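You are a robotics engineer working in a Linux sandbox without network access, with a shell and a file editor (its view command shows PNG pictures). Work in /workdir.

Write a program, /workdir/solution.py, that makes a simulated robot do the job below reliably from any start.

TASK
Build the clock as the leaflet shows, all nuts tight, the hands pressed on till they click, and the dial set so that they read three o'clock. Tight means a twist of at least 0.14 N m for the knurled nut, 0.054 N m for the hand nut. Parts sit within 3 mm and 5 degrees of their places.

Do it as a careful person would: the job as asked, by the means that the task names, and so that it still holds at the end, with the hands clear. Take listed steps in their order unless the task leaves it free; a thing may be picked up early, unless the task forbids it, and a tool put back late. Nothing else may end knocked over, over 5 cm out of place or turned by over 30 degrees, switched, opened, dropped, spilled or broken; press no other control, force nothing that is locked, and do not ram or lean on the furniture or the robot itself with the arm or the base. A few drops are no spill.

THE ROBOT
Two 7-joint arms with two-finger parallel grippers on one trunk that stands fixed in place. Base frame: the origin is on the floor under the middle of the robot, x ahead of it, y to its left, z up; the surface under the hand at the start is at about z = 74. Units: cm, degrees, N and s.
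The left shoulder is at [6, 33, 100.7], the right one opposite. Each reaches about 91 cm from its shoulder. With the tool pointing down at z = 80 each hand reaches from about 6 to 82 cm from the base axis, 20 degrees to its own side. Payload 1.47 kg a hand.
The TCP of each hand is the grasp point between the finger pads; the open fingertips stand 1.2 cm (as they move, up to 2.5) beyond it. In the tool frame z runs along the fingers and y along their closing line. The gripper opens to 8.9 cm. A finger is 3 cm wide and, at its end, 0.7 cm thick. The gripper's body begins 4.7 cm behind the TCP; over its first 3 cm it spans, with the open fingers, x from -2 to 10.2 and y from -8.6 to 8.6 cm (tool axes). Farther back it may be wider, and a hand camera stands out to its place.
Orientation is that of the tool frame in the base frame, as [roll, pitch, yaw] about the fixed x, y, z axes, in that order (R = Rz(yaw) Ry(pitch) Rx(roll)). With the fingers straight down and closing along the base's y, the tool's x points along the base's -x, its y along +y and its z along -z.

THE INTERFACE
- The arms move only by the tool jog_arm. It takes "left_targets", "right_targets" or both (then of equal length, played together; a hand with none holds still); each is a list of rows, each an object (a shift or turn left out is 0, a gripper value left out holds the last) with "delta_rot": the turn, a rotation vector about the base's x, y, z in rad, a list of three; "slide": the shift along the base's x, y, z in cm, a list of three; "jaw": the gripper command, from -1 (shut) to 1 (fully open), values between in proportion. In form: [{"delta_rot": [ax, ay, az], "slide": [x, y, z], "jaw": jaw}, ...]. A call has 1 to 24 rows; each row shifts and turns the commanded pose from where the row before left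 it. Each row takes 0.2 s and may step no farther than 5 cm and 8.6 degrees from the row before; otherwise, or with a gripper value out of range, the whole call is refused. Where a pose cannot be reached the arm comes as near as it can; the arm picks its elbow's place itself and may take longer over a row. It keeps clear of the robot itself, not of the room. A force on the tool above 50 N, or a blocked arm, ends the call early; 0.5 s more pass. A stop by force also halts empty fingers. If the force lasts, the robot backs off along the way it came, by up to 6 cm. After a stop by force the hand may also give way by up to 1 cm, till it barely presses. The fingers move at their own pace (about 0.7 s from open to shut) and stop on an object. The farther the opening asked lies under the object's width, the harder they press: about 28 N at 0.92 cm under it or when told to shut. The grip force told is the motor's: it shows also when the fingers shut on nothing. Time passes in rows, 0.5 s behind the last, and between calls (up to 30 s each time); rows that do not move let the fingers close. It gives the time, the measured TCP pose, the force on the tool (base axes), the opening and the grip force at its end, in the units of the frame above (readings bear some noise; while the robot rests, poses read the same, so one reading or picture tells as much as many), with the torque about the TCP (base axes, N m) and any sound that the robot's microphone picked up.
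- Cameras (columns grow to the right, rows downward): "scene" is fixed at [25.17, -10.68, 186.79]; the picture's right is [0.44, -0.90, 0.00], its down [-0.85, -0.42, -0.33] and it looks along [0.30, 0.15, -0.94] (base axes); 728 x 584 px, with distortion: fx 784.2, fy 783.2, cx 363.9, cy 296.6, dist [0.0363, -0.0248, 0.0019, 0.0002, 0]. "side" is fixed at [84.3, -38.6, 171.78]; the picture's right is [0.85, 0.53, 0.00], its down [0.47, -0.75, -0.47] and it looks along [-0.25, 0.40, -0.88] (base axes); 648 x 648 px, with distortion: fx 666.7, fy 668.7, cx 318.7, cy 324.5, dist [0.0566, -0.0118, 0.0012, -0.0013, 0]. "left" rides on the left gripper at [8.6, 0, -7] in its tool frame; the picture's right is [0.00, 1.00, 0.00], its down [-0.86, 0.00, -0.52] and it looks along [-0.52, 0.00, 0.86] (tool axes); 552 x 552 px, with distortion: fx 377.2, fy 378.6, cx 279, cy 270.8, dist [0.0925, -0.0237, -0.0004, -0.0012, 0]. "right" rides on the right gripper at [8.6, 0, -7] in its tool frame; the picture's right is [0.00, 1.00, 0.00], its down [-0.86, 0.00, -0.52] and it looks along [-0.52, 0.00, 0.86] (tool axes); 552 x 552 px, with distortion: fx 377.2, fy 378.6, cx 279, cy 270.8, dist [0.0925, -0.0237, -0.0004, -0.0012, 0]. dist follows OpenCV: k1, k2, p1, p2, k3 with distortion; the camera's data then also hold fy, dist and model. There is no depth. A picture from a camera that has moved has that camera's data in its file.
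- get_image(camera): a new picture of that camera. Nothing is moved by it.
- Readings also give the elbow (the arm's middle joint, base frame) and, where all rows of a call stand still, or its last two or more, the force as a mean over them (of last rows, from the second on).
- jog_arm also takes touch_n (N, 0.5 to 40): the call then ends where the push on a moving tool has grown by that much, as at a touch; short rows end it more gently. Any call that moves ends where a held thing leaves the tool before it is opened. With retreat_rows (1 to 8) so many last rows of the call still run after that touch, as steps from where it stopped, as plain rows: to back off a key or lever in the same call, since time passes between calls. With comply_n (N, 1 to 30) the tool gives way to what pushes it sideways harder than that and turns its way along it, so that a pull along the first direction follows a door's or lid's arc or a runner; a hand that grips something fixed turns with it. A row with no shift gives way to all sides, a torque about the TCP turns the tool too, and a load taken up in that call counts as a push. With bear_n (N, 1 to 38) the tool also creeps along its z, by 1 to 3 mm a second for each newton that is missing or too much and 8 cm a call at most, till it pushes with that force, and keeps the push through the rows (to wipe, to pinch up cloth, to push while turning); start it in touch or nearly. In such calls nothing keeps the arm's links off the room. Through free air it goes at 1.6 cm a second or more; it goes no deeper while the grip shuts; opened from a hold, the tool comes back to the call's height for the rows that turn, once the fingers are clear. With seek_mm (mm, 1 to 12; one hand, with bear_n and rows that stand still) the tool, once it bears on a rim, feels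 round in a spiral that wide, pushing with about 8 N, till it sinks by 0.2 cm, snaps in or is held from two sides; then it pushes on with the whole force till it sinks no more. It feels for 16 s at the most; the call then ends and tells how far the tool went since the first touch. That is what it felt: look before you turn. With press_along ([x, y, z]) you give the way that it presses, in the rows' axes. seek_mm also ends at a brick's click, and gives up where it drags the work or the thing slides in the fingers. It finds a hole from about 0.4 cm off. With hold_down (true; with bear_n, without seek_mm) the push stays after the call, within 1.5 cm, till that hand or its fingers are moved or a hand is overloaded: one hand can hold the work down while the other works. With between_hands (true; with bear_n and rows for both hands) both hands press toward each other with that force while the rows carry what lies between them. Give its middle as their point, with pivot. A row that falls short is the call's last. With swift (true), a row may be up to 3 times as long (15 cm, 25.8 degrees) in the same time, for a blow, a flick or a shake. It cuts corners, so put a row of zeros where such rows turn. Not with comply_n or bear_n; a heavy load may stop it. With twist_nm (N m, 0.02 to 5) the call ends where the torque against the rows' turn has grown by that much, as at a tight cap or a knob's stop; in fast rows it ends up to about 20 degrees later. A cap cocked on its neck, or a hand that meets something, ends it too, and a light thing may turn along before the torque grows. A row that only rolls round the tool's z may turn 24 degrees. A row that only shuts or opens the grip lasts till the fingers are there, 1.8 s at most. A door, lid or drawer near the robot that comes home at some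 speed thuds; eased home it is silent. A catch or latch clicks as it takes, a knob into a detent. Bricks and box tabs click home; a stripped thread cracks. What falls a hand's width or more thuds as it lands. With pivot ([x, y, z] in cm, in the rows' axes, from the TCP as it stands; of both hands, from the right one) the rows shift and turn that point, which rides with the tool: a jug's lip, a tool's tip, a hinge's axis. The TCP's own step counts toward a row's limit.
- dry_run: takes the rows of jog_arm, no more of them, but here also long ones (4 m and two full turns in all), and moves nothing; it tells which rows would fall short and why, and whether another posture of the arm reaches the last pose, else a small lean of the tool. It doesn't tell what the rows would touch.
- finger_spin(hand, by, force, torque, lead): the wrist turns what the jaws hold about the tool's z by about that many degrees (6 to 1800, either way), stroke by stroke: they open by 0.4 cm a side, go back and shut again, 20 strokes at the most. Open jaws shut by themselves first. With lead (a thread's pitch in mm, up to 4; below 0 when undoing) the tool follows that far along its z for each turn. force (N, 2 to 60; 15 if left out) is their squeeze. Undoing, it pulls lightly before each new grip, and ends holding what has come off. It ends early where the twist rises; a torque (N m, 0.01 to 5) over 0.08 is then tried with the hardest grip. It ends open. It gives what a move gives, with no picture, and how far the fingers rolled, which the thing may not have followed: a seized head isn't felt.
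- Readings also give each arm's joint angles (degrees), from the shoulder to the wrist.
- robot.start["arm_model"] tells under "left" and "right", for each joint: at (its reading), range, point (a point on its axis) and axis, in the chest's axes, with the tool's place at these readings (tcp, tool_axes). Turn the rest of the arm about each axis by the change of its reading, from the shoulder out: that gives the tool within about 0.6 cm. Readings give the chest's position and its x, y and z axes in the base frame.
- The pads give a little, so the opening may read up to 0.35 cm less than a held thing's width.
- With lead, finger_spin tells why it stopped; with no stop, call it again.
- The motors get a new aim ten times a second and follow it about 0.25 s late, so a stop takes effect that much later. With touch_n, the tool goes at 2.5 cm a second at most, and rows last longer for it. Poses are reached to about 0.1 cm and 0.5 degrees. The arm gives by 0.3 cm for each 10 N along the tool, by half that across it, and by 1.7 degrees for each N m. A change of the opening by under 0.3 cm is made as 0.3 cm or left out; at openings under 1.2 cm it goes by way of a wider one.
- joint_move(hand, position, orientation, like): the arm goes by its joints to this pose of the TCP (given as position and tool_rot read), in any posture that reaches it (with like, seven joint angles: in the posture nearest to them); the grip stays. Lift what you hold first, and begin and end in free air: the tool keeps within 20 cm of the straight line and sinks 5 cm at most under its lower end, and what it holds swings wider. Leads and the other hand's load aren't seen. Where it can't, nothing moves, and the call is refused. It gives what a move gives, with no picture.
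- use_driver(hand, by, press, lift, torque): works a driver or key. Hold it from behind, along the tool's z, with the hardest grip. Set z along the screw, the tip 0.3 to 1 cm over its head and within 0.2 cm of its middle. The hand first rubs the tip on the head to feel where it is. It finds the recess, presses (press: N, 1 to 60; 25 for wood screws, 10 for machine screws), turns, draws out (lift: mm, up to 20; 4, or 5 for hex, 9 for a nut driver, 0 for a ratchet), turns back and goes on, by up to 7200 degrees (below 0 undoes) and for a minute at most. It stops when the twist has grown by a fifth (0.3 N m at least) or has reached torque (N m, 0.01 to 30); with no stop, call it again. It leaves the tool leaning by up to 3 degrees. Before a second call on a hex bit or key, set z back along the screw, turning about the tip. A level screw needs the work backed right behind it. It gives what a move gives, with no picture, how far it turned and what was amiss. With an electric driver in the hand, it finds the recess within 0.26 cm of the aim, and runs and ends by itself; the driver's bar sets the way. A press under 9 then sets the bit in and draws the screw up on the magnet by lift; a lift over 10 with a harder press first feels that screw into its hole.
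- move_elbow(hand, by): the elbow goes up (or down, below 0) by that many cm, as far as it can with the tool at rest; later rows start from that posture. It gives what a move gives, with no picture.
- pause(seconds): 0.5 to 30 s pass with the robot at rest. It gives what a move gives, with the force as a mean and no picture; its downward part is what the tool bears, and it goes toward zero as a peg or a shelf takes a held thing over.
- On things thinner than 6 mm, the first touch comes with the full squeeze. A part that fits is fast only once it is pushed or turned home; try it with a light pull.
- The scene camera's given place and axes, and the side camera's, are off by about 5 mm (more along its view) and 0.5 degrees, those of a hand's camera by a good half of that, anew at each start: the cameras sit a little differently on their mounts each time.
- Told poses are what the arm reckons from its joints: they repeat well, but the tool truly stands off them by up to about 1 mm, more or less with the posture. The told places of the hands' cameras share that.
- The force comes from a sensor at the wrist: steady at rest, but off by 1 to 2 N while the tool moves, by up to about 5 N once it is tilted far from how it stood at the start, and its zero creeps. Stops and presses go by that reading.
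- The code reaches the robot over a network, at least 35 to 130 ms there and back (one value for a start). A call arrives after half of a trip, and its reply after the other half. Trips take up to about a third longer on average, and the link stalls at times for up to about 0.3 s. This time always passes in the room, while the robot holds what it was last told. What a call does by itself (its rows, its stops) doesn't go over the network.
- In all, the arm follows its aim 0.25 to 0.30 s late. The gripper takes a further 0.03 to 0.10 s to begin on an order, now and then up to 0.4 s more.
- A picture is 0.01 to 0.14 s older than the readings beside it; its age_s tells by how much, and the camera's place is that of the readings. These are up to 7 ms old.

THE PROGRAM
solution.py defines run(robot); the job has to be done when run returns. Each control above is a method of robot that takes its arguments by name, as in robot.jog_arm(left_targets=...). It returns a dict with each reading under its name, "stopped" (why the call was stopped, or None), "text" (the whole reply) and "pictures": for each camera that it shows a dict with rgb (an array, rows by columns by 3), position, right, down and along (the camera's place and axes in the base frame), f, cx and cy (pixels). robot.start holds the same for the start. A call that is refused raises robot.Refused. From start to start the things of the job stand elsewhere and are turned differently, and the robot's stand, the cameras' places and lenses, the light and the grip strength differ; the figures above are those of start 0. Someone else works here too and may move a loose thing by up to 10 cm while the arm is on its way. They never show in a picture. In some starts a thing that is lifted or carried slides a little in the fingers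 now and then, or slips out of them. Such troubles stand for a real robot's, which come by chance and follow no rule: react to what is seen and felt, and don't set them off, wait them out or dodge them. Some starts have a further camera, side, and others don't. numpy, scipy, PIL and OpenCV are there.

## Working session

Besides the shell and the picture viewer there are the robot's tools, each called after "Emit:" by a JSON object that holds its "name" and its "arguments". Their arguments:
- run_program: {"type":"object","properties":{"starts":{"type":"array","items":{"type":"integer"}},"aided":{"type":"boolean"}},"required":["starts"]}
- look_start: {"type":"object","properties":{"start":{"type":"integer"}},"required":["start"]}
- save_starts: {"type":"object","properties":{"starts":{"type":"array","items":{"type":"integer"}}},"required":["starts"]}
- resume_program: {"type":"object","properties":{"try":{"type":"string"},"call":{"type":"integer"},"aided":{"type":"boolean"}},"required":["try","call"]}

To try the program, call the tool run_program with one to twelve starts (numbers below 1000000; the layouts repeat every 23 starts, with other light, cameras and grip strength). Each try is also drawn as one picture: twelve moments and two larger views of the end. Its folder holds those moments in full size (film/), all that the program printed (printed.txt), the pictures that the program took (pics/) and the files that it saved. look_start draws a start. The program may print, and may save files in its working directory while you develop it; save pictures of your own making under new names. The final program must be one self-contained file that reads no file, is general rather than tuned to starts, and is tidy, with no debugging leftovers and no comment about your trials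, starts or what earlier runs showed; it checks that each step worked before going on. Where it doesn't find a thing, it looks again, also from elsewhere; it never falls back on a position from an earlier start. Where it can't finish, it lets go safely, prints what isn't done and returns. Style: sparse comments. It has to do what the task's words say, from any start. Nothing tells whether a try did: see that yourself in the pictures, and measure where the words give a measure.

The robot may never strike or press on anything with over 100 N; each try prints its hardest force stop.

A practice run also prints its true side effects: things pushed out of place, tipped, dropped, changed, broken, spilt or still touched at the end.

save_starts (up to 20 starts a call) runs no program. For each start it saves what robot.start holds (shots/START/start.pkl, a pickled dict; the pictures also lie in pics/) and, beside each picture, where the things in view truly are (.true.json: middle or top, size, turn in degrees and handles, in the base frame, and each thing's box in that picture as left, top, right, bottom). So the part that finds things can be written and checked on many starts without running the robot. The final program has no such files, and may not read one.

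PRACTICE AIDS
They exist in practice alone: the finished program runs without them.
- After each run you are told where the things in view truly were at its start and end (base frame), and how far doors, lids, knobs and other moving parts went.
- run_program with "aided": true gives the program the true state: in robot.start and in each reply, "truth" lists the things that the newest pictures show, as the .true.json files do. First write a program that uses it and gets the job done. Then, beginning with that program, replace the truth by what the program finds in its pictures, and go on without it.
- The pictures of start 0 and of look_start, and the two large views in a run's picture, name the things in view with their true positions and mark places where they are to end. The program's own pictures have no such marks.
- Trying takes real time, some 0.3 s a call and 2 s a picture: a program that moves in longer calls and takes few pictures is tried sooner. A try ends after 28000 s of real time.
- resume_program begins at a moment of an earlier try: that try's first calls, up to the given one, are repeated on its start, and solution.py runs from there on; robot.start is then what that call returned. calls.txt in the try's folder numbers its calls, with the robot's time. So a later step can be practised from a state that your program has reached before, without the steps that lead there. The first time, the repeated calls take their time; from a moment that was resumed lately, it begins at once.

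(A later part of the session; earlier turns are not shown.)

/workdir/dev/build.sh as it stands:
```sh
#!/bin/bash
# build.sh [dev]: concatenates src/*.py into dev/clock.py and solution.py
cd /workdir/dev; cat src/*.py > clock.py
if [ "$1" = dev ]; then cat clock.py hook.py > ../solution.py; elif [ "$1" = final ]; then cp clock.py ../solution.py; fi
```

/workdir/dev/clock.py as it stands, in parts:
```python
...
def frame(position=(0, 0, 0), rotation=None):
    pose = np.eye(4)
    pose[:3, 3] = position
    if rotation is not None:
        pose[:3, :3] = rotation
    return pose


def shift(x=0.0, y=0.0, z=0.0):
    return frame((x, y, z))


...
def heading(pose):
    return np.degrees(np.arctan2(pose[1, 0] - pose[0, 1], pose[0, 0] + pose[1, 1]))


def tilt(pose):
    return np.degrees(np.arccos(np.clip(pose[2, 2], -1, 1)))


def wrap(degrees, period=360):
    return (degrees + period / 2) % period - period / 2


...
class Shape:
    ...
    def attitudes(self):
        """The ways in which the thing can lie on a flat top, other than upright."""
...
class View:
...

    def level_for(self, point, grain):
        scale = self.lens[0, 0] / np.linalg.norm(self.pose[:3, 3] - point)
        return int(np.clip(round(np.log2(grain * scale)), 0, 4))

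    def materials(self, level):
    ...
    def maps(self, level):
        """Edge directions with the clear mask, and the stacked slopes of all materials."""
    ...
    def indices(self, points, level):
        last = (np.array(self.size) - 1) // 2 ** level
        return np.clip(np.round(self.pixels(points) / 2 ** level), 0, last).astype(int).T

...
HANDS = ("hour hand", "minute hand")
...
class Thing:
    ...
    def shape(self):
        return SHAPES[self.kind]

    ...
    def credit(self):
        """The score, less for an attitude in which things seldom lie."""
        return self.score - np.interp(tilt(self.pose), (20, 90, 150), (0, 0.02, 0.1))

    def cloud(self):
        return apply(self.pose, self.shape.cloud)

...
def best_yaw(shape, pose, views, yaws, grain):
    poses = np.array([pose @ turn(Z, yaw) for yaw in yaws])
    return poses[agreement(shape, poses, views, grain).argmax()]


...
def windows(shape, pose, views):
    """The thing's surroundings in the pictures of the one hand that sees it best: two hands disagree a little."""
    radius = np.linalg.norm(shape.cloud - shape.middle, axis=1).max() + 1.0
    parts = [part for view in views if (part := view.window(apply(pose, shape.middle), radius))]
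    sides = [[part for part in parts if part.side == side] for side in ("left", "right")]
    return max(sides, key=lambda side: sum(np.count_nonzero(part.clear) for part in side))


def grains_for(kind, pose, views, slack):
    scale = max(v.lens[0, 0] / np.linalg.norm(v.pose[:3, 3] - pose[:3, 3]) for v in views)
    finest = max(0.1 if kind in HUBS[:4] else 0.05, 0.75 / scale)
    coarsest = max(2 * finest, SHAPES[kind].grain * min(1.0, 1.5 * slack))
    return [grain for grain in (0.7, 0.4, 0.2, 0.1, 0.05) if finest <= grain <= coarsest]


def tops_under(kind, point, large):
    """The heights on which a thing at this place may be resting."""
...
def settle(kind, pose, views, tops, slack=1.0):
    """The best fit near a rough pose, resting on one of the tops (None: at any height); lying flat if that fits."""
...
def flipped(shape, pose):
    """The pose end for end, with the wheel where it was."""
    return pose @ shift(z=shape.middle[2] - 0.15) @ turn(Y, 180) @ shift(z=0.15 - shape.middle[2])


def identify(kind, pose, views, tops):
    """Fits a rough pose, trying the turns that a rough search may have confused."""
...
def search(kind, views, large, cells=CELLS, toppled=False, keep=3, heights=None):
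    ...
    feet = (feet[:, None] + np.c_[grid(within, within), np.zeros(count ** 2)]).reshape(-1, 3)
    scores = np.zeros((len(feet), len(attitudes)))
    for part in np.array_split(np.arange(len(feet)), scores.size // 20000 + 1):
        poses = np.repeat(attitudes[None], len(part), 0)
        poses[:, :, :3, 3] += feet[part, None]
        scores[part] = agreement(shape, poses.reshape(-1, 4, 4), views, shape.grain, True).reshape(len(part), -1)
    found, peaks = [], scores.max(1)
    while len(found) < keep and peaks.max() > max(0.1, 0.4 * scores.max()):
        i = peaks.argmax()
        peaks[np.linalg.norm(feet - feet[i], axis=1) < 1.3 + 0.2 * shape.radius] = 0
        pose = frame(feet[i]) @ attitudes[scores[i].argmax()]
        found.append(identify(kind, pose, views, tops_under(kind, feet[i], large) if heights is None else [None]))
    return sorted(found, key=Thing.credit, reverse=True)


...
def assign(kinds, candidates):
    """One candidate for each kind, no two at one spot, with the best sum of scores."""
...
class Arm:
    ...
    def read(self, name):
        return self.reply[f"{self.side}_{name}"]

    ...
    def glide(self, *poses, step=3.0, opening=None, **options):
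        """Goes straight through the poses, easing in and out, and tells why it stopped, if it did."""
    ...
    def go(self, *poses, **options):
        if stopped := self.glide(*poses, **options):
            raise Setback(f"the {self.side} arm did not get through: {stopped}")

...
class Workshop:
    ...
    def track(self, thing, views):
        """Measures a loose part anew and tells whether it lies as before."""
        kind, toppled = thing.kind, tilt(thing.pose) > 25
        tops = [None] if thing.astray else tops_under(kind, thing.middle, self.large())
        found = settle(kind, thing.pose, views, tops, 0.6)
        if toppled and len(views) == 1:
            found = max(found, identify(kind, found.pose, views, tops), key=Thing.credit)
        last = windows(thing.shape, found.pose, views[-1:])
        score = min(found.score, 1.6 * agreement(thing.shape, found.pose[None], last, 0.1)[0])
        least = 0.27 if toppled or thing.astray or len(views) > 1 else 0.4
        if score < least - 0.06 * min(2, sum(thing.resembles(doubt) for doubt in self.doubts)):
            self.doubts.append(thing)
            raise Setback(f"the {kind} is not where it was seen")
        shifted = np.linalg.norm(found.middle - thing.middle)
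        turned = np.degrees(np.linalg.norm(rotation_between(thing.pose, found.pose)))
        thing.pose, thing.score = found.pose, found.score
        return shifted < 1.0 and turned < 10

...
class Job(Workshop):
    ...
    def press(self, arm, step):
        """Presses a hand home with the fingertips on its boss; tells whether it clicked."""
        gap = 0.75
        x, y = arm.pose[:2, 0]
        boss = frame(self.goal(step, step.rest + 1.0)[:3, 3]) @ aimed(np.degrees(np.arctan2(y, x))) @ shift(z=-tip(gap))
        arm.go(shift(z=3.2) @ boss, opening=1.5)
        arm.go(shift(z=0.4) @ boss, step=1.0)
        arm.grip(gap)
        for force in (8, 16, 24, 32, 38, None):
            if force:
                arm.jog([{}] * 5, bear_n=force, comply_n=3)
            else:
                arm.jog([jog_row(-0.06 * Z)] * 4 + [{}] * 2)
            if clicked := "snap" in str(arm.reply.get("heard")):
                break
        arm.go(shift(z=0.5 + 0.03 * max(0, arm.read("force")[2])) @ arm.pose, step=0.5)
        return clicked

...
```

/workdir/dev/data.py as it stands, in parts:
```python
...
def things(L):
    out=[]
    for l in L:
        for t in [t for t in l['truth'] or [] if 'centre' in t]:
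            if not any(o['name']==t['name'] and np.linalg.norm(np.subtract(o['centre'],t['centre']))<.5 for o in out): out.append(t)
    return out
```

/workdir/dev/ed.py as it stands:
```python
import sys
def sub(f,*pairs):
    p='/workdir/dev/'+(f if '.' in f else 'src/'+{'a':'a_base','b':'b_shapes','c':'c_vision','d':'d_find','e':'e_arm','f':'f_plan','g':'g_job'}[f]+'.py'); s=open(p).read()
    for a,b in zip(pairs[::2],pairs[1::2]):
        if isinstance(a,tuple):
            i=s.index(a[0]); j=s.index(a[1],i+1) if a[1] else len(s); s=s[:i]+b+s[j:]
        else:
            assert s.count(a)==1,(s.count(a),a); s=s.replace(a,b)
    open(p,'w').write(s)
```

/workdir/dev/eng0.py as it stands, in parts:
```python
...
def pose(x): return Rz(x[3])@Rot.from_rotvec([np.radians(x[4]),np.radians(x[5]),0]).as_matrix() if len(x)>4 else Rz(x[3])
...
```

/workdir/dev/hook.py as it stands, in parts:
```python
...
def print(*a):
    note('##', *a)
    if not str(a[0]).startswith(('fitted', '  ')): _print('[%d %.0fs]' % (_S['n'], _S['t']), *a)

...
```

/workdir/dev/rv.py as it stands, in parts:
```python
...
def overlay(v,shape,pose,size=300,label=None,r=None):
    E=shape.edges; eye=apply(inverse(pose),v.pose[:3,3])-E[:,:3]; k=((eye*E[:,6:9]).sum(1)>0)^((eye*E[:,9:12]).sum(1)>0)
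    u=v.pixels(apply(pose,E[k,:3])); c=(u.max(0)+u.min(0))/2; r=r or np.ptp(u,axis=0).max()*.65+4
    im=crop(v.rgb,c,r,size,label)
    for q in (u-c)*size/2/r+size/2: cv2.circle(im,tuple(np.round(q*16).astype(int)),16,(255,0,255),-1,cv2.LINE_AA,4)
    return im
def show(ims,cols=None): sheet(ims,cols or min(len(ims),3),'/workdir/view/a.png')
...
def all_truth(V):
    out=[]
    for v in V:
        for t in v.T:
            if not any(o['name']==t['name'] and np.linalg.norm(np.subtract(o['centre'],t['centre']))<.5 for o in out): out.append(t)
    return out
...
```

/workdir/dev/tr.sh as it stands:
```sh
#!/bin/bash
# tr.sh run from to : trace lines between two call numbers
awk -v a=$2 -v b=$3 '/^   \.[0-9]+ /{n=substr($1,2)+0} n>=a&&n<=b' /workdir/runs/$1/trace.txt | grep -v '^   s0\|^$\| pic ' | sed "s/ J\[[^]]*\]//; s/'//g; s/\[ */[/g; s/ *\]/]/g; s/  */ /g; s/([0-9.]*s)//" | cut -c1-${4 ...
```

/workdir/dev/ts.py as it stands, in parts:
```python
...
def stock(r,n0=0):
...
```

Emit:
{"name": "resume_program", "arguments": {"try": "019_start53", "call": 387, "aided": true}}

```text
start 53: the program ran to its end; ended at 790 s after 89 calls; force stops 0; side effects: none; picture: runs/020_start53/film.png
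truly, at the start (base frame, cm): clock plinth middle [65.1, -11.1, 79.7], turned -63.0 degrees; spring barrel middle [61.5, 15.2, 77.1], turned 0.0 degrees; centre wheel middle [78.0, 19.0, 76.1], turned 174.0 degrees; copper wheel middle [56.0, 33.4, 76.1], turned 136.0 degrees; escape wheel middle [65.1, 29.3, 76.1], turned 123.0 degrees; clock anchor middle [75.6, 28.7, 76.1], turned 176.0 degrees; front plate middle [45.7, -35.2, 75.6], turned -15.0 degrees; chapter ring middle [68.6, -40.0, 75.5], turned -104.0 degrees; clock bell middle [47.6, 1.9, 74.9], turned 0.0 degrees; knurled nut middle [90.3, 18.1, 74.6], turned -101.0 degrees; knurled nut middle [50.0, -22.4, 74.6], turned -30.0 degrees; hour hand middle [77.2, 34.4, 74.5], turned 137.0 degrees; minute hand middle [37.1, 14.2, 74.5], turned 3.0 degrees; hand nut middle [76.9, -28.5, 74.5], turned -116.0 degrees; knurled nut middle [84.5, -40.4, 74.6], turned 2.0 degrees; plate rest middle [53.3, -38.1, 74.7], turned -76.0 degrees
truly, at the end (base frame, cm): clock plinth middle [65.1, -11.1, 79.7], turned -63.0 degrees; spring barrel middle [62.2, -8.6, 78.6], turned -34.0 degrees; centre wheel middle [63.7, -11.8, 78.6], turned 103.0 degrees; copper wheel middle [62.9, -14.6, 78.6], turned -177.0 degrees; escape wheel middle [65.0, -16.4, 78.6], turned -152.0 degrees; clock anchor middle [67.3, -15.2, 78.6], turned -62.0 degrees; front plate middle [63.7, -11.7, 81.6], turned 117.0 degrees; chapter ring middle [63.7, -11.7, 82.1], turned -63.0 degrees; clock bell middle [65.2, -1.1, 79.5], turned -64.0 degrees; knurled nut middle [65.1, -1.2, 81.6], turned 145.0 degrees; knurled nut middle [67.2, -18.7, 82.4], turned 56.0 degrees; hour hand middle [64.4, -13.1, 83.0], turned -63.0 degrees; minute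 hand middle [65.9, -10.7, 84.0], turned -63.0 degrees; hand nut middle [76.9, -28.5, 74.5], turned -116.0 degrees; knurled nut middle [60.2, -4.8, 82.4], turned -132.0 degrees; clock leaflet middle [90.4, -7.0, 87.3], turned -92.0 degrees
truly, parts that move: casket lid turns from 0 (shut) to 100 (open) degrees: -0 at the start, -0 to -0 on the way, -0 at the end
calls 476 pics 15 sim 790s cpu 5s mem 165MB
```

```bash
cd /workdir/dev; ./tr.sh 020_start53 428 476 150 | grep -A1 "bear_n: [0-9][0-9]\|bear_n: 8\|press\|inspect" | grep -v "^--" | head -50; export OMP_NUM_THREADS=1; (python ts.py 019_start53:440 019_start53:473 019_start72:427 019_start72:460 019_start60 019_start82 > /tmp/a.txt 2>&1 & python ts.py 019_start53 019_start72 017_start60:340 017_start57 017_start47 016_start49 016_start59 > /tmp/b.txt 2>&1; wait); cat /tmp/a.txt /tmp/b.txt
```

```text
inspect: s0.58 dz -0.10 yaw 0.3 hour hand at [63.7 -11.92 82.58] y-63 t0 | err [0. -0.2 -0.02] y-0.2 true tilt 0 foot 82.6
 .432 725s jog_a r2 p[63.88 -11.81 89.32] F[-0.3 -0.3 -0.3] w1.52 
 .435 730s jog_a r5 {bear_n: 8, comply_n: 3} p[63.8 -11.91 86.07] F[-7.8 -3.2 10.3] w0.48 
 .436 732s jog_a r5 {bear_n: 16, comply_n: 3} p[63.78 -11.92 86.07] F[-3.7 -2. 14.9] w0.48 
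 .437 734s jog_a r5 {bear_n: 24, comply_n: 3} p[63.75 -11.92 86.] F[-0.4 -0.4 0.] w0.79 STOP stopped in row 5 (right hand): the held thing left the to
 .438 736s jog_a r3 p[63.73 -11.94 86.43] F[-0.4 -0.4 -0.4] w0.79 
press: True
 .439 737s jog_a r1 p[63.74 -11.94 86.43] F[-0.4 -0.3 -0.5] w2.29 
inspect: s0.58 dz -0.05 yaw 0.1 hour hand at [63.67 -11.92 82.44] y-63 t0 | err [-0.04 -0.2 -0.06] y-0.4 true tilt 0 foot 82.5
## fitted the hour hand
inspect: s0.64 dz 0.01 yaw -0.4 minute hand at [63.72 -11.81 83.71] y-64 t0 | err [-0.07 -0.18 0.01] y-0.7 true tilt 0 foot 83.7
 .465 775s jog_a r2 p[63.84 -11.65 90.28] F[-0.3 -0.3 -0.2] w1.52 
 .468 779s jog_a r5 {bear_n: 8, comply_n: 3} p[63.95 -11.62 87.14] F[-2.8 -1.9 8.] w0.64 
 .469 781s jog_a r5 {bear_n: 16, comply_n: 3} p[63.94 -11.64 87.12] F[-3.6 -1.3 15.5] w0.64 
 .470 783s jog_a r5 {bear_n: 24, comply_n: 3} p[63.94 -11.64 87.11] F[-3.3 -1.3 22.8] w0.64 
 .471 784s jog_a r5 {bear_n: 32, comply_n: 3} p[63.92 -11.68 87.02] F[-3.4 -1.7 30.9] w0.68 HEARD snap
 .472 786s jog_a r5 p[63.81 -11.68 87.02] F[6. 1.9 10.8] w0.64 
press: True
 .473 787s jog_a r1 p[63.78 -11.69 87.02] F[-0.4 -0.2 -0.2] w2.35 
inspect: s0.66 dz 0.19 yaw -0.0 minute hand at [63.79 -11.8 83.69] y-63 t0 | err [-0.02 -0.06 0.19] y-0.3 true tilt 0 foot 83.5
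## fitted the minute hand
019_start53 440 10s 
019_start53 473 7s 
019_start72 427 9s 
019_start72 460 7s FALSE hour hand s0.27 [90. 40. 75.]
019_start60 0 16s anchor s0.47 e0.3 y1 t86/86
019_start82 0 22s copper w s0.40 e0.2 y0 t59/59; anchor s0.50 e0.1 y0 t68/68; knurled  s0.61 e0.1 y0 t7/13
019_start53 0 12s escape w s0.45 e0.0 y0 t0/0
019_start72 0 12s knurled nut MISSING; FALSE knurled nut s0.33 [ 79. -37.  75.]
017_start60 340 16s anchor s0.40 e0.7 y132 t49/86; hour han s0.69 e0.4 y-0 t4/0
017_start57 0 39s copper w s0.30 e0.2 y0 t64/64; escape w s0.41 e0.2 y0 t0/0
017_start47 0 16s minute hand MISSING
016_start49 0 13s FALSE knurled nut s0.38 [79.  8. 75.]
016_start59 0 41s copper w s0.40 e0.2 y0 t59/59; escape w s0.40 e0.3 y0 t0/0; anchor s0.44 e1.0 y111 t63/68; minute h s0.63 e0.3 y0 t4/0; knurled  s0.51 e0.2 y0 t9/13
```

```bash
cd /workdir/dev; cat > e3.py <<'EOF'
from ed import sub
sub('d',
('''        i = peaks.argmax()
''','''    return sorted(found, key=Thing.credit, reverse=True)'''),
'''        near = (np.linalg.norm(feet - feet[peaks.argmax()], axis=1) < 1.3 + 0.2 * shape.radius) & (peaks > 0)
        peaks[near], local, fits = 0, scores[near], []
        tops = tops_under(kind, feet[near][local.max(1).argmax()], large) if heights is None else [None]
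        for _ in range(4 if toppled else 1):
            foot, attitude = np.unravel_index(local.argmax(), local.shape)
            fits.append(identify(kind, frame(feet[near][foot]) @ attitudes[attitude], views, tops))
            local[:, attitudes[:, :3, 2] @ attitudes[attitude, :3, 2] > 0.9] = 0
        found.append(max(fits, key=Thing.credit))
''')
sub('g','''        arm.go(shift(z=0.5 + 0.03 * max(0, arm.read("force")[2])) @ arm.pose, step=0.5)''',
'''        arm.glide(shift(z=0.5 + 0.07 * max(0, arm.read("force")[2])) @ arm.pose, step=0.5, comply_n=3)''')
EOF
python e3.py; ./build.sh; export OMP_NUM_THREADS=1; (python ts.py 017_start60:340 017_start60:288 017_start60:251 019_start82 > /tmp/a.txt 2>&1 & python ts.py 017_start57 016_start59 > /tmp/b.txt 2>&1; wait); cat /tmp/a.txt /tmp/b.txt
```

```text
017_start60 340 17s anchor s0.49 e0.7 y77 t81/86; hour han s0.69 e0.4 y-0 t4/0
017_start60 288 14s anchor s0.50 e0.1 y-2 t86/86
017_start60 251 16s anchor s0.49 e0.3 y-4 t79/86
019_start82 0 25s copper w s0.40 e0.2 y0 t59/59; anchor s0.50 e0.1 y0 t68/68; knurled  s0.61 e0.1 y0 t7/13
017_start57 0 40s copper w s0.30 e0.2 y0 t64/64; escape w s0.41 e0.2 y0 t0/0
016_start59 0 41s copper w s0.40 e0.2 y0 t59/59; escape w s0.40 e0.3 y0 t0/0; anchor s0.44 e1.0 y111 t63/68; minute h s0.63 e0.3 y0 t4/0; knurled  s0.51 e0.2 y0 t9/13
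```

```bash
cd /workdir/dev; cat > t13.py <<'EOF'
from ts import *
import clock
old=clock.identify
def ident(kind,pose,views,tops):
    t=old(kind,pose,views,tops)
    if kind=='anchor' and t.score>.3: print('   from t%.0f ax%s -> s%.2f t%.0f y%.0f ax%s mid%s'%(tilt(pose),pose[:2,2],t.score,tilt(t.pose),heading(t.pose),t.pose[:2,2],t.middle))
    return t
clock.identify=ident
ims=[]
for r,n in (('016_start59',0),('017_start60',340)):
    J,V=stock(r,n); a=[t for t in J.loose if t.kind=='anchor'][0]
    W=windows(a.shape,a.pose,V)
    ims+=[overlay(v,a.shape,a.pose,260) for v in (W*3)[:3]]
show(ims,3)
EOF
OMP_NUM_THREADS=1 python t13.py; grep "anchor at" ../runs/016_start59/trace.txt | head -5
```

```text
   from t0 ax[0. 0.] -> s0.44 t63 y93 ax[-0.23 -0.86] mid[39.77  9.25 75.62]
016_start59 0 39s copper w s0.40 e0.2 y0 t59/59; escape w s0.40 e0.3 y0 t0/0; anchor s0.44 e1.0 y111 t63/68; minute h s0.63 e0.3 y0 t4/0; knurled  s0.51 e0.2 y0 t9/13
   from t54 ax[ 0.53 -0.61] -> s0.40 t49 y-17 ax[ 0.52 -0.55] mid[42.34  5.81 75.89]
   from t86 ax[ 0.51 -0.86] -> s0.40 t86 y-112 ax[ 0.53 -0.85] mid[42.15  5.58 74.88]
   from t86 ax[-0.41  0.91] -> s0.49 t81 y-72 ax[ 0.51 -0.85] mid[42.27  5.8  75.77]
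   from t68 ax[ 0.88 -0.29] -> s0.33 t68 y-12 ax[ 0.91 -0.15] mid[85.56 53.16 75.82]
   from t86 ax[0.99 0.1 ] -> s0.30 t68 y-38 ax[ 0.92 -0.11] mid[85.67 53.23 75.5 ]
017_start60 340 16s anchor s0.49 e0.7 y77 t81/86; hour han s0.69 e0.4 y-0 t4/0
   s0.46 anchor at [40.25 11.35 74.55] y-19 t64 | err [0.22 0.17 0.18] y-1.0 true tilt 68 foot 73.0
   s0.48 anchor at [40.24 11.34 74.72] y-19 t70 | err [0.19 0.11 0.11] y-0.7 true tilt 68 foot 73.0
track(0.1s): True s0.58 anchor at [39.99 11.2  74.65] y-18 t69 | err [-0.05 -0.02  0.07] y0.3 true tilt 68 foot 73.0
track(0.0s): True s0.50 anchor at [39.93 11.04 74.57] y-18 t67 | err [-0.1  -0.17  0.08] y-0.1 true tilt 68 foot 73.0
recheck(0.2s): slid 0.00 anchor at [66.96 -9.78 86.57] y-14 t1 | err [-0.05 -0.04  0.06] y-0.9 true tilt 2 foot 86.4
```

View /workdir/view/a.png

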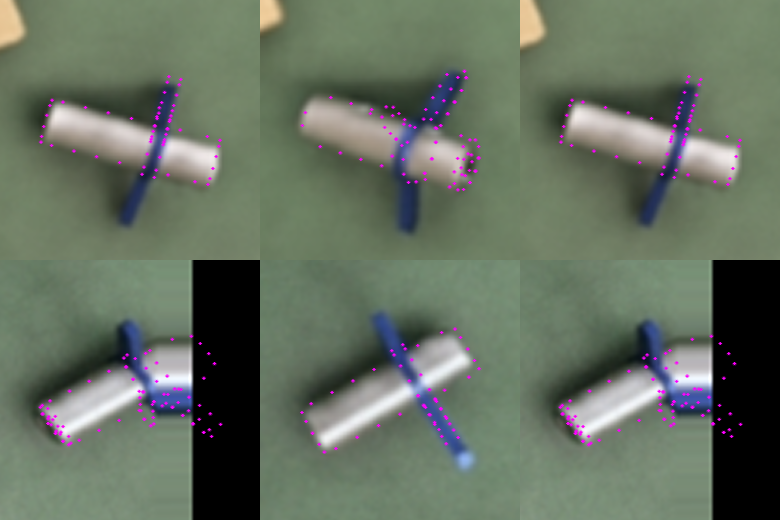

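```bash
cd /workdir/dev; cat > e4.py <<'EOF'
from ed import sub
sub('d',
'''        poses = [best_yaw(shape, p, views, range(0, 360, 3), shape.grain) for p in poses]
''','''        sectors = np.split(np.arange(0, 360, 3), 4 if tilt(pose) > 30 else 1)
        poses = [best_yaw(shape, p, views, yaws, shape.grain) for p in poses for yaws in sectors]
''',
'''    sure = [thing for thing in assign(small, candidates) if thing.score > (0.55 if thing.kind in HANDS else 0.42)]
''','''    sure = [thing for thing in assign(small, candidates)
            if thing.score > (0.55 if thing.kind in HANDS else 0.42) and tilt(thing.pose) < 25]
''',
'''    poses = [pose, flipped(shape, pose)] if''','''    views = windows(shape, pose, views, 2.0)
    poses = [pose, flipped(shape, pose)] if''',
'''def windows(shape, pose, views):''','''def windows(shape, pose, views, margin=1.0):''',
'''axis=1).max() + 1.0
    parts''','''axis=1).max() + margin
    parts''')
EOF
python e4.py; ./build.sh; export OMP_NUM_THREADS=1; (python ts.py 017_start60:340 017_start60:288 017_start60:251 019_start82 019_start60 > /tmp/a.txt 2>&1 & python ts.py 017_start57 016_start59 017_start47 > /tmp/b.txt 2>&1; wait); cat /tmp/a.txt /tmp/b.txt
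```

```text
017_start60 340 19s anchor s0.49 e0.7 y77 t81/86; hour han s0.69 e0.4 y-0 t4/0
017_start60 288 16s anchor s0.50 e0.1 y-2 t86/86
017_start60 251 17s anchor s0.45 e0.1 y-3 t86/86
019_start82 0 27s copper w s0.40 e0.2 y0 t59/59; anchor s0.50 e0.1 y0 t68/68; knurled  s0.61 e0.1 y0 t7/13
019_start60 0 20s anchor s0.47 e0.3 y1 t86/86
017_start57 0 39s copper w s0.30 e0.2 y0 t64/64; escape w s0.41 e0.2 y0 t0/0
016_start59 0 51s copper w s0.40 e0.2 y0 t59/59; escape w s0.40 e0.3 y0 t0/0; anchor s0.45 e0.8 y-112 t64/68; minute h s0.63 e0.3 y0 t4/0; knurled  s0.51 e0.2 y0 t9/13
017_start47 0 17s minute hand MISSING
```

```bash
cd /workdir/dev; grep -n "def identify" -A22 src/d_find.py; cat cfg.json; ls ../runs | tail -3
```

```text
164:def identify(kind, pose, views, tops):
165-    """Fits a rough pose, trying the turns that a rough search may have confused."""
166-    shape = SHAPES[kind]
167-    if kind == "plinth":
168-        pose = settle(kind, settle(kind, pose, views, tops).pose, views, tops, 0.2).pose
169-        ends = [fit(posts(), pose @ turn(Z, yaw), windows(shape, pose, views), (0.1, 0.1, 0.1, 0, 0, 0.4), (0.2, 0.1))
170-                for yaw in (0, 180)]
171-        return settle(kind, max(ends, key=lambda end: end[1])[0], views, tops, 0.2)
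172-    if kind == "chapter ring":
173-        return settle(kind, dial_yaw(settle(kind, pose, views, tops).pose, views), views, tops, 0.3)
174-    views = windows(shape, pose, views, 2.0)
175-    poses = [pose, flipped(shape, pose)] if tilt(pose) > 30 and kind in HUBS else [pose]
176-    if shape.period and kind not in LARGE:
177-        sectors = np.split(np.arange(0, 360, 3), 4 if tilt(pose) > 30 else 1)
178-        poses = [best_yaw(shape, p, views, yaws, shape.grain) for p in poses for yaws in sectors]
179-    return max((settle(kind, p, views, tops) for p in poses), key=Thing.credit)
180-
181-
182-def search(kind, views, large, cells=CELLS, toppled=False, keep=3, heights=None):
183-    """The likeliest poses of a kind of thing over these cells, best first.
184-
185-    It rests beside or on the large things, or else at about the given heights.
186-    """
{"nospin": true, "state": "019_start53/state387.pkl", "until": 13}
019_start72
019_start82
020_start53
```

```bash
cd /workdir/dev; cat > e5.py <<'EOF'
from ed import sub
sub('d',
'''def identify(kind, pose, views, tops):''','''def likeliest(things, views):
    """The best of several fits at one spot; a fit that leaves some of its colour uncovered counts for less."""
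    if len(things) == 1:
        return things[0]
    views = windows(things[0].shape, things[0].pose, views, 1.5)

    def uncovered(thing):
        outside, total = 0.0, 1.0
        for view in views:
            covered = np.zeros_like(view.clear)
            covered[tuple(view.indices(thing.cloud(), 0)[::-1])] = 1
            covered = cv2.dilate(covered, np.ones([int(0.6 * view.scale_at(thing.middle)) | 1] * 2))
            colour = (view.maps(0)[2][..., thing.shape.colour] > 128) & (view.clear > 0)
            outside, total = outside + np.count_nonzero(colour > covered), total + np.count_nonzero(colour)
        return outside / total

    return max(things, key=lambda thing: thing.credit() - 0.25 * uncovered(thing))


def identify(kind, pose, views, tops):''',
'''    return max((settle(kind, p, views, tops) for p in poses), key=Thing.credit)''','''    return likeliest([settle(kind, p, views, tops) for p in poses], views)''',
'''        found.append(max(fits, key=Thing.credit))''','''        found.append(likeliest(fits, views))''',
'''    scale = max(v.lens[0, 0] / np.linalg.norm(v.pose[:3, 3] - pose[:3, 3]) for v in views)
''','''    scale = max(view.scale_at(pose[:3, 3]) for view in views)
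''')
sub('c',
'''    def level_for(self, point, grain):
        scale = self.lens[0, 0] / np.linalg.norm(self.pose[:3, 3] - point)
        return int(np.clip(round(np.log2(grain * scale)), 0, 4))
''','''    def scale_at(self, point):
        return self.lens[0, 0] / np.linalg.norm(self.pose[:3, 3] - point)

    def level_for(self, point, grain):
        return int(np.clip(round(np.log2(grain * self.scale_at(point))), 0, 4))
''')
sub('g','found = max(found, identify(kind, found.pose, views, tops), key=Thing.credit)','found = likeliest([found, identify(kind, found.pose, views, tops)], views)')
EOF
python e5.py; ./build.sh; export OMP_NUM_THREADS=1; (python ts.py 017_start60:340 017_start60:288 017_start60:251 019_start82 019_start60 > /tmp/a.txt 2>&1 & python ts.py 017_start57 016_start59 017_start47 > /tmp/b.txt 2>&1; wait); cat /tmp/a.txt /tmp/b.txt
```

```text
017_start60 340 19s anchor s0.49 e0.7 y77 t81/86; hour han s0.69 e0.4 y-0 t4/0
017_start60 288 16s anchor s0.50 e0.1 y-2 t86/86
017_start60 251 17s anchor s0.45 e0.1 y-3 t86/86
019_start82 0 27s copper w s0.40 e0.2 y0 t59/59; anchor s0.50 e0.1 y0 t68/68; knurled  s0.61 e0.1 y0 t7/13
019_start60 0 15s anchor s0.47 e0.3 y1 t86/86
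017_start57 0 39s copper w s0.30 e0.2 y0 t64/64; escape w s0.41 e0.2 y0 t0/0
016_start59 0 49s copper w s0.40 e0.2 y0 t59/59; escape w s0.40 e0.3 y0 t0/0; anchor s0.43 e0.2 y-1 t68/68; minute h s0.63 e0.3 y0 t4/0; knurled  s0.51 e0.2 y0 t9/13
017_start47 0 15s minute hand MISSING
```

```bash
cd /workdir/dev; cat > t13.py <<'EOF'
from ts import *
import clock
old=clock.likeliest; L=[]
def lk(things,views):
    t=old(things,views)
    if t.kind=='anchor' and t.score>.35: print('   ',' | '.join('s%.2f t%.0f y%.0f%s'%(x.score,tilt(x.pose),heading(x.pose),'*'*(x is t)) for x in things)); L.extend(things)
    return t
clock.likeliest=lk
J,V=stock('017_start60',340); a=[t for t in J.loose if t.kind=='anchor'][0]
print([t for t in all_truth(V) if t['kind']=='anchor'])
b=min(L,key=lambda x:abs(wrap(heading(x.pose)+150))-100*x.score)
W=windows(a.shape,a.pose,V); print(len(W),b.score,heading(b.pose))
show([overlay(v,a.shape,p.pose,260) for p in (a,b) for v in W],len(W))
EOF
OMP_NUM_THREADS=1 python t13.py
```

```text
    s0.37 t54 y-18 | s0.29 t55 y157 | s0.43 t68 y-116* | s0.40 t49 y-17 | s0.32 t131 y-92 | s0.33 t147 y54 | s0.18 t131 y112 | s0.16 t131 y-158
    s0.46 t81 y-112* | s0.45 t79 y-77 | s0.43 t82 y-43 | s0.36 t81 y127 | s0.18 t104 y101 | s0.11 t86 y-179 | s0.14 t86 y-74 | s0.21 t86 y-7
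    s0.15 t86 y95 | s0.11 t86 y-179 | s0.15 t86 y-74 | s0.21 t86 y-4 | s0.43 t86 y-151 | s0.49 t81 y-72* | s0.33 t78 y92 | s0.43 t86 y-152
    s0.24 t161 y-172 | s0.22 t161 y-64 | s0.33 t161 y6 | s0.34 t160 y92 | s0.34 t36 y-122 | s0.36 t36 y-18* | s0.18 t16 y89 | s0.21 t25 y-176
    s0.43 t68 y-116 | s0.46 t81 y-112 | s0.49 t81 y-72* | s0.36 t36 y-18
    s0.37 t68 y54* | s0.30 t68 y-69 | s0.33 t68 y-11 | s0.31 t68 y-18 | s0.10 t115 y-100 | s0.27 t112 y-3 | s0.08 t111 y129 | s0.23 t120 y-155
    s0.30 t68 y-38 | s0.37 t68 y51* | s0.19 t68 y165 | s0.31 t68 y-38 | s0.24 t114 y49 | s0.26 t112 y-114 | s0.35 t113 y-65 | s0.09 t115 y43
    s0.37 t68 y54 | s0.21 t0 y44 | s0.19 t25 y91 | s0.37 t68 y51*
017_start60 340 19s anchor s0.49 e0.7 y77 t81/86; hour han s0.69 e0.4 y-0 t4/0
[{'name': 'clock anchor', 'centre': [41.9, 6.0, 75.1], 'size': [4.2, 2.3, 4.2], 'yaw': -149.0, 'tilt': 86, 'foot_top_z': [73.8, 76.4], 'kind': 'anchor'}]
2 0.4281590388230442 -150.5377086547242
```

View /workdir/view/a.png

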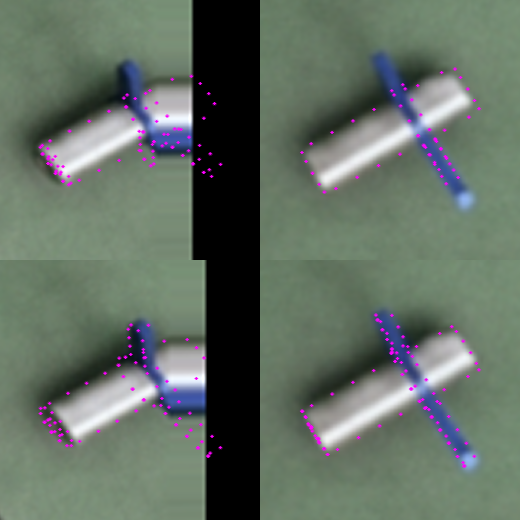

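```bash
cd /workdir/dev; sed -i 's/thing.credit() - 0.25 \* uncovered(thing)/thing.credit() - 0.45 * uncovered(thing)/' src/d_find.py; echo '{"nospin": true}' > cfg.json; ./build.sh dev; export OMP_NUM_THREADS=1; (python ts.py 017_start60:340 019_start82 > /tmp/a.txt 2>&1 & python ts.py 016_start59 > /tmp/b.txt 2>&1; wait); cat /tmp/a.txt /tmp/b.txt
```

```text
017_start60 340 20s anchor s0.43 e0.2 y-2 t86/86; hour han s0.69 e0.4 y-0 t4/0
019_start82 0 27s copper w s0.40 e0.2 y0 t59/59; anchor s0.50 e0.1 y0 t68/68; knurled  s0.61 e0.1 y0 t7/13
016_start59 0 52s copper w s0.40 e0.2 y0 t59/59; escape w s0.40 e0.3 y0 t0/0; anchor s0.43 e0.2 y-1 t68/68; minute h s0.63 e0.3 y0 t4/0; knurled  s0.51 e0.2 y0 t9/13
```

Emit:
{"name": "run_program", "arguments": {"starts": [70,73,77,78,79], "aided": true}}

```text
start 70: the program ran to its end; ended at 732 s after 475 calls; force stops 0; side effects: none; picture: runs/021_start70/film.png
truly, at the start (base frame, cm): clock plinth middle [62.6, 3.5, 79.7], turned -90.0 degrees; spring barrel middle [64.7, 53.2, 76.1], turned -164.0 degrees; centre wheel middle [48.7, 11.7, 76.1], turned 92.0 degrees; copper wheel middle [76.8, 35.7, 76.1], turned -27.0 degrees; escape wheel middle [76.2, 12.9, 76.1], turned -38.0 degrees; clock anchor middle [50.4, -11.9, 76.1], turned 93.0 degrees; front plate middle [52.5, -42.1, 74.8], turned 143.0 degrees; chapter ring middle [68.5, -29.6, 75.5], turned -109.0 degrees; clock bell middle [44.2, 38.4, 75.4], turned -144.0 degrees; knurled nut middle [48.3, -3.5, 74.6], turned 8.0 degrees; knurled nut middle [78.3, -41.4, 74.6], turned 34.0 degrees; hour hand middle [76.3, 22.0, 74.5], turned -157.0 degrees; minute hand middle [46.3, 39.1, 74.5], turned -115.0 degrees; hand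 nut middle [75.8, -0.7, 74.5], turned 96.0 degrees; knurled nut middle [54.8, -38.1, 74.6], turned 64.0 degrees; plate rest middle [55.1, -23.5, 74.7], turned -90.0 degrees
truly, at the end (base frame, cm): clock plinth middle [62.5, 3.3, 79.7], turned -91.0 degrees; spring barrel middle [61.1, 6.9, 78.6], turned 114.0 degrees; centre wheel middle [61.0, 3.4, 78.6], turned 12.0 degrees; copper wheel middle [59.0, 1.2, 78.6], turned 52.0 degrees; escape wheel middle [60.0, -1.3, 78.6], turned -89.0 degrees; clock anchor middle [62.5, -1.4, 78.6], turned -91.0 degrees; front plate middle [61.0, 3.4, 81.6], turned 89.0 degrees; chapter ring middle [61.0, 3.5, 82.1], turned -91.0 degrees; clock bell middle [67.1, 12.0, 79.5], turned 136.0 degrees; knurled nut middle [61.1, 11.2, 82.4], turned -31.0 degrees; knurled nut middle [67.1, 12.1, 81.6], turned 63.0 degrees; hour hand middle [61.0, 1.8, 83.0], turned -90.0 degrees; minute hand middle [63.4, 3.3, 84.0], turned -92.0 degrees; hand nut middle [64.3, -24.0, 74.8], turned 64.0 degrees; knurled nut middle [60.9, -4.4, 82.4], turned 139.0 degrees; wheel board middle [61.1, 31.0, 75.2], turned -90.0 degrees
[330 523s] setback: the fingers missed the hour hand
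[475 732s] the clock is built
calls 475 pics 117 sim 732s cpu 47s mem 328MB

start 73: the program ran to its end; ended at 733 s after 454 calls; force stops 0; side effects: none; picture: runs/021_start73/film.png
truly, at the start (base frame, cm): clock plinth middle [63.7, -2.5, 79.7], turned -95.0 degrees; spring barrel middle [54.0, 39.4, 76.6], turned 108.0 degrees; centre wheel middle [74.7, 18.3, 76.1], turned -175.0 degrees; copper wheel middle [47.6, 0.4, 76.1], turned -84.0 degrees; escape wheel middle [74.9, 32.4, 76.1], turned -9.0 degrees; clock anchor middle [62.0, 16.2, 77.1], turned -121.0 degrees; front plate middle [67.2, -50.9, 74.8], turned 73.0 degrees; chapter ring middle [68.3, -26.5, 75.5], turned -113.0 degrees; clock bell middle [50.3, 9.5, 74.9], turned 22.0 degrees; knurled nut middle [65.3, 48.0, 74.6], turned 176.0 degrees; knurled nut middle [52.1, -15.2, 74.6], turned -124.0 degrees; hour hand middle [80.5, 28.2, 74.5], turned -121.0 degrees; minute hand middle [36.3, 10.9, 74.5], turned 154.0 degrees; hand nut middle [77.2, -15.6, 74.5], turned -103.0 degrees; knurled nut middle [63.7, -43.7, 74.6], turned -143.0 degrees; plate rest middle [55.1, -28.5, 74.7], turned -90.0 degrees
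truly, at the end (base frame, cm): clock plinth middle [63.7, -2.5, 79.7], turned -95.0 degrees; spring barrel middle [62.5, 1.1, 78.6], turned -37.0 degrees; centre wheel middle [62.2, -2.4, 78.6], turned -100.0 degrees; copper wheel middle [60.0, -4.4, 78.6], turned -152.0 degrees; escape wheel middle [60.9, -6.9, 78.6], turned -70.0 degrees; clock anchor middle [63.3, -7.2, 78.6], turned -95.0 degrees; front plate middle [62.2, -2.3, 81.6], turned 85.0 degrees; chapter ring middle [62.2, -2.3, 82.1], turned -95.0 degrees; clock bell middle [69.0, 5.9, 79.5], turned -73.0 degrees; knurled nut middle [62.9, 5.4, 82.4], turned 71.0 degrees; knurled nut middle [61.5, -10.1, 82.4], turned -38.0 degrees; hour hand middle [62.0, -3.9, 83.0], turned -95.0 degrees; minute hand middle [64.6, -2.6, 84.0], turned -96.0 degrees; hand nut middle [62.2, -2.4, 85.6], turned 177.0 degrees; knurled nut middle [68.9, 5.9, 81.6], turned 149.0 degrees; plate rest middle [55.1, -28.5, 74.7], turned -90.0 degrees
truly, parts that move: casket lid turns from 0 (shut) to 100 (open) degrees: -0 at the start, -0 to -0 on the way, -0 at the end
[454 733s] the clock is built
calls 454 pics 104 sim 733s cpu 34s mem 326MB

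start 77: the program ran to its end; ended at 799 s after 523 calls; force stops 0; side effects: none; picture: runs/021_start77/film.png
truly, at the start (base frame, cm): clock plinth middle [38.2, -5.3, 79.7], turned 90.0 degrees; spring barrel middle [68.7, 19.9, 76.1], turned 50.0 degrees; centre wheel middle [58.7, 18.1, 77.1], turned 8.0 degrees; copper wheel middle [57.1, 8.1, 76.1], turned 83.0 degrees; escape wheel middle [86.1, 27.1, 76.1], turned -153.0 degrees; clock anchor middle [56.4, 47.0, 76.1], turned 139.0 degrees; front plate middle [63.1, -4.5, 74.8], turned -1.0 degrees; chapter ring middle [66.7, -31.0, 75.5], turned -107.0 degrees; clock bell middle [71.5, 31.1, 74.9], turned 131.0 degrees; knurled nut middle [72.9, 46.1, 74.6], turned -9.0 degrees; knurled nut middle [72.1, 4.5, 74.6], turned 127.0 degrees; hour hand middle [65.0, 4.2, 74.5], turned 171.0 degrees; minute hand middle [66.0, 42.6, 74.5], turned -28.0 degrees; hand nut middle [67.1, -12.1, 74.5], turned 102.0 degrees; knurled nut middle [50.2, -10.5, 74.6], turned -86.0 degrees; wheel board middle [56.1, 26.0, 75.2], turned -90.0 degrees
truly, at the end (base frame, cm): clock plinth middle [38.2, -5.3, 79.7], turned 90.0 degrees; spring barrel middle [39.7, -8.8, 78.6], turned -20.0 degrees; centre wheel middle [39.7, -5.3, 78.6], turned -93.0 degrees; copper wheel middle [41.7, -3.1, 78.6], turned 13.0 degrees; escape wheel middle [40.6, -0.6, 78.6], turned -62.0 degrees; clock anchor middle [38.1, -0.6, 78.6], turned 89.0 degrees; front plate middle [39.6, -5.3, 81.6], turned 90.0 degrees; chapter ring middle [39.7, -5.3, 82.1], turned 89.0 degrees; clock bell middle [33.7, -14.1, 79.5], turned 160.0 degrees; knurled nut middle [39.6, -13.1, 82.4], turned 51.0 degrees; knurled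 nut middle [33.6, -14.0, 81.6], turned -156.0 degrees; hour hand middle [39.6, -3.7, 83.0], turned 91.0 degrees; minute hand middle [37.2, -5.3, 84.0], turned 90.0 degrees; hand nut middle [39.7, -5.3, 85.6], turned 122.0 degrees; knurled nut middle [39.7, 2.5, 82.4], turned -165.0 degrees; plate rest middle [50.1, -28.5, 74.7], turned -90.0 degrees
truly, parts that move: casket lid turns from 0 (shut) to 100 (open) degrees: -0 at the start, -0 to -0 on the way, -0 at the end
[238 380s] setback: the knurled nut slipped out of the fingers
[279 438s] setback: the knurled nut slipped out of the fingers
[523 799s] the clock is built
calls 523 pics 129 sim 799s cpu 51s mem 317MB

start 78: the program ran to its end; ended at 605 s after 393 calls; force stops 0; side effects: none; picture: runs/021_start78/film.png
truly, at the start (base frame, cm): clock plinth middle [57.6, -11.5, 79.7], turned -90.0 degrees; spring barrel middle [60.9, 22.9, 77.1], turned 139.0 degrees; centre wheel middle [62.3, 35.2, 76.1], turned -23.0 degrees; copper wheel middle [38.1, 6.5, 76.1], turned -169.0 degrees; escape wheel middle [44.9, -14.4, 76.1], turned 93.0 degrees; clock anchor middle [71.1, -3.2, 76.1], turned 6.0 degrees; front plate middle [36.6, -25.9, 74.8], turned -90.0 degrees; chapter ring middle [61.7, -39.2, 75.5], turned -96.0 degrees; clock bell middle [38.3, 0.4, 74.9], turned 2.0 degrees; knurled nut middle [72.6, -15.6, 74.6], turned 143.0 degrees; knurled nut middle [78.1, -34.8, 74.6], turned 112.0 degrees; hour hand middle [45.0, 33.8, 74.5], turned -57.0 degrees; minute hand middle [29.9, 1.4, 74.5], turned -174.0 degrees; hand nut middle [68.3, -14.4, 74.5], turned 36.0 degrees; knurled nut middle [50.0, -53.3, 74.6], turned -125.0 degrees; wheel board middle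 [56.1, 16.0, 75.2], turned -90.0 degrees
truly, at the end (base frame, cm): clock plinth middle [57.5, -11.5, 79.7], turned -90.0 degrees; spring barrel middle [56.0, -8.0, 78.6], turned 61.0 degrees; centre wheel middle [56.0, -11.5, 78.6], turned 37.0 degrees; copper wheel middle [54.1, -13.7, 78.6], turned -143.0 degrees; escape wheel middle [55.2, -16.2, 78.6], turned 171.0 degrees; clock anchor middle [57.6, -16.2, 78.6], turned -91.0 degrees; front plate middle [56.1, -11.4, 81.6], turned -90.0 degrees; chapter ring middle [56.1, -11.5, 82.1], turned -90.0 degrees; clock bell middle [62.0, -2.6, 79.5], turned -108.0 degrees; knurled nut middle [56.0, -19.3, 82.4], turned 82.0 degrees; knurled nut middle [62.0, -2.7, 81.6], turned -178.0 degrees; hour hand middle [56.0, -13.0, 83.0], turned -91.0 degrees; minute hand middle [58.4, -11.5, 84.0], turned -91.0 degrees; hand nut middle [56.0, -11.5, 85.6], turned 35.0 degrees; knurled nut middle [56.0, -3.7, 82.4], turned -175.0 degrees; plate rest middle [48.2, -38.8, 74.7], turned -74.0 degrees
[393 605s] the clock is built
calls 393 pics 94 sim 605s cpu 31s mem 329MB

start 79: the program ran to its end; ended at 810 s after 515 calls; force stops 0; side effects: none; picture: runs/021_start79/film.png
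truly, at the start (base frame, cm): clock plinth middle [57.3, -6.3, 79.7], turned -165.0 degrees; spring barrel middle [69.3, 44.3, 76.1], turned 95.0 degrees; centre wheel middle [75.6, 7.1, 76.1], turned 20.0 degrees; copper wheel middle [75.7, 29.6, 76.1], turned -101.0 degrees; escape wheel middle [36.5, 6.0, 76.1], turned -80.0 degrees; clock anchor middle [51.6, 18.8, 76.1], turned -86.0 degrees; front plate middle [44.3, -37.5, 74.8], turned 140.0 degrees; chapter ring middle [60.3, -29.6, 75.5], turned -111.0 degrees; clock bell middle [84.6, 33.0, 74.9], turned -19.0 degrees; knurled nut middle [76.6, 40.0, 74.6], turned -60.0 degrees; knurled nut middle [71.5, -31.7, 74.6], turned 118.0 degrees; hour hand middle [44.6, 15.3, 74.5], turned -113.0 degrees; minute hand middle [41.1, 43.3, 74.5], turned 5.0 degrees; hand nut middle [75.9, -33.6, 74.5], turned 46.0 degrees; knurled nut middle [53.3, -44.4, 74.6], turned 85.0 degrees; wheel board middle [61.1, 26.0, 75.2], turned -90.0 degrees
truly, at the end (base frame, cm): clock plinth middle [57.2, -6.3, 79.7], turned -166.0 degrees; spring barrel middle [60.2, -4.0, 78.6], turned 97.0 degrees; centre wheel middle [56.9, -4.8, 78.6], turned 21.0 degrees; copper wheel middle [54.2, -3.4, 78.6], turned -94.0 degrees; escape wheel middle [52.1, -5.1, 78.6], turned 13.0 degrees; clock anchor middle [52.7, -7.5, 78.6], turned -165.0 degrees; front plate middle [56.9, -4.8, 81.6], turned -166.0 degrees; chapter ring middle [57.0, -4.7, 82.1], turned -166.0 degrees; clock bell middle [66.8, -8.4, 79.5], turned 86.0 degrees; knurled nut middle [66.9, -8.4, 81.6], turned 65.0 degrees; knurled nut middle [49.3, -6.8, 82.4], turned 124.0 degrees; hour hand middle [55.3, -5.2, 83.0], turned -166.0 degrees; minute hand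 middle [57.4, -7.1, 84.0], turned -166.0 degrees; hand nut middle [56.8, -4.8, 85.6], turned 30.0 degrees; knurled nut middle [64.4, -2.8, 82.4], turned 79.0 degrees; plate rest middle [47.1, -26.4, 74.7], turned -97.0 degrees
truly, parts that move: casket lid turns from 0 (shut) to 100 (open) degrees: -0 at the start, -0 to -0 on the way, -0 at the end
[38 58s] setback: the barrel slipped out of the fingers
[335 537s] setback: the knurled nut slipped out of the fingers
[515 810s] the clock is built
calls 515 pics 131 sim 810s cpu 53s mem 325MB
```

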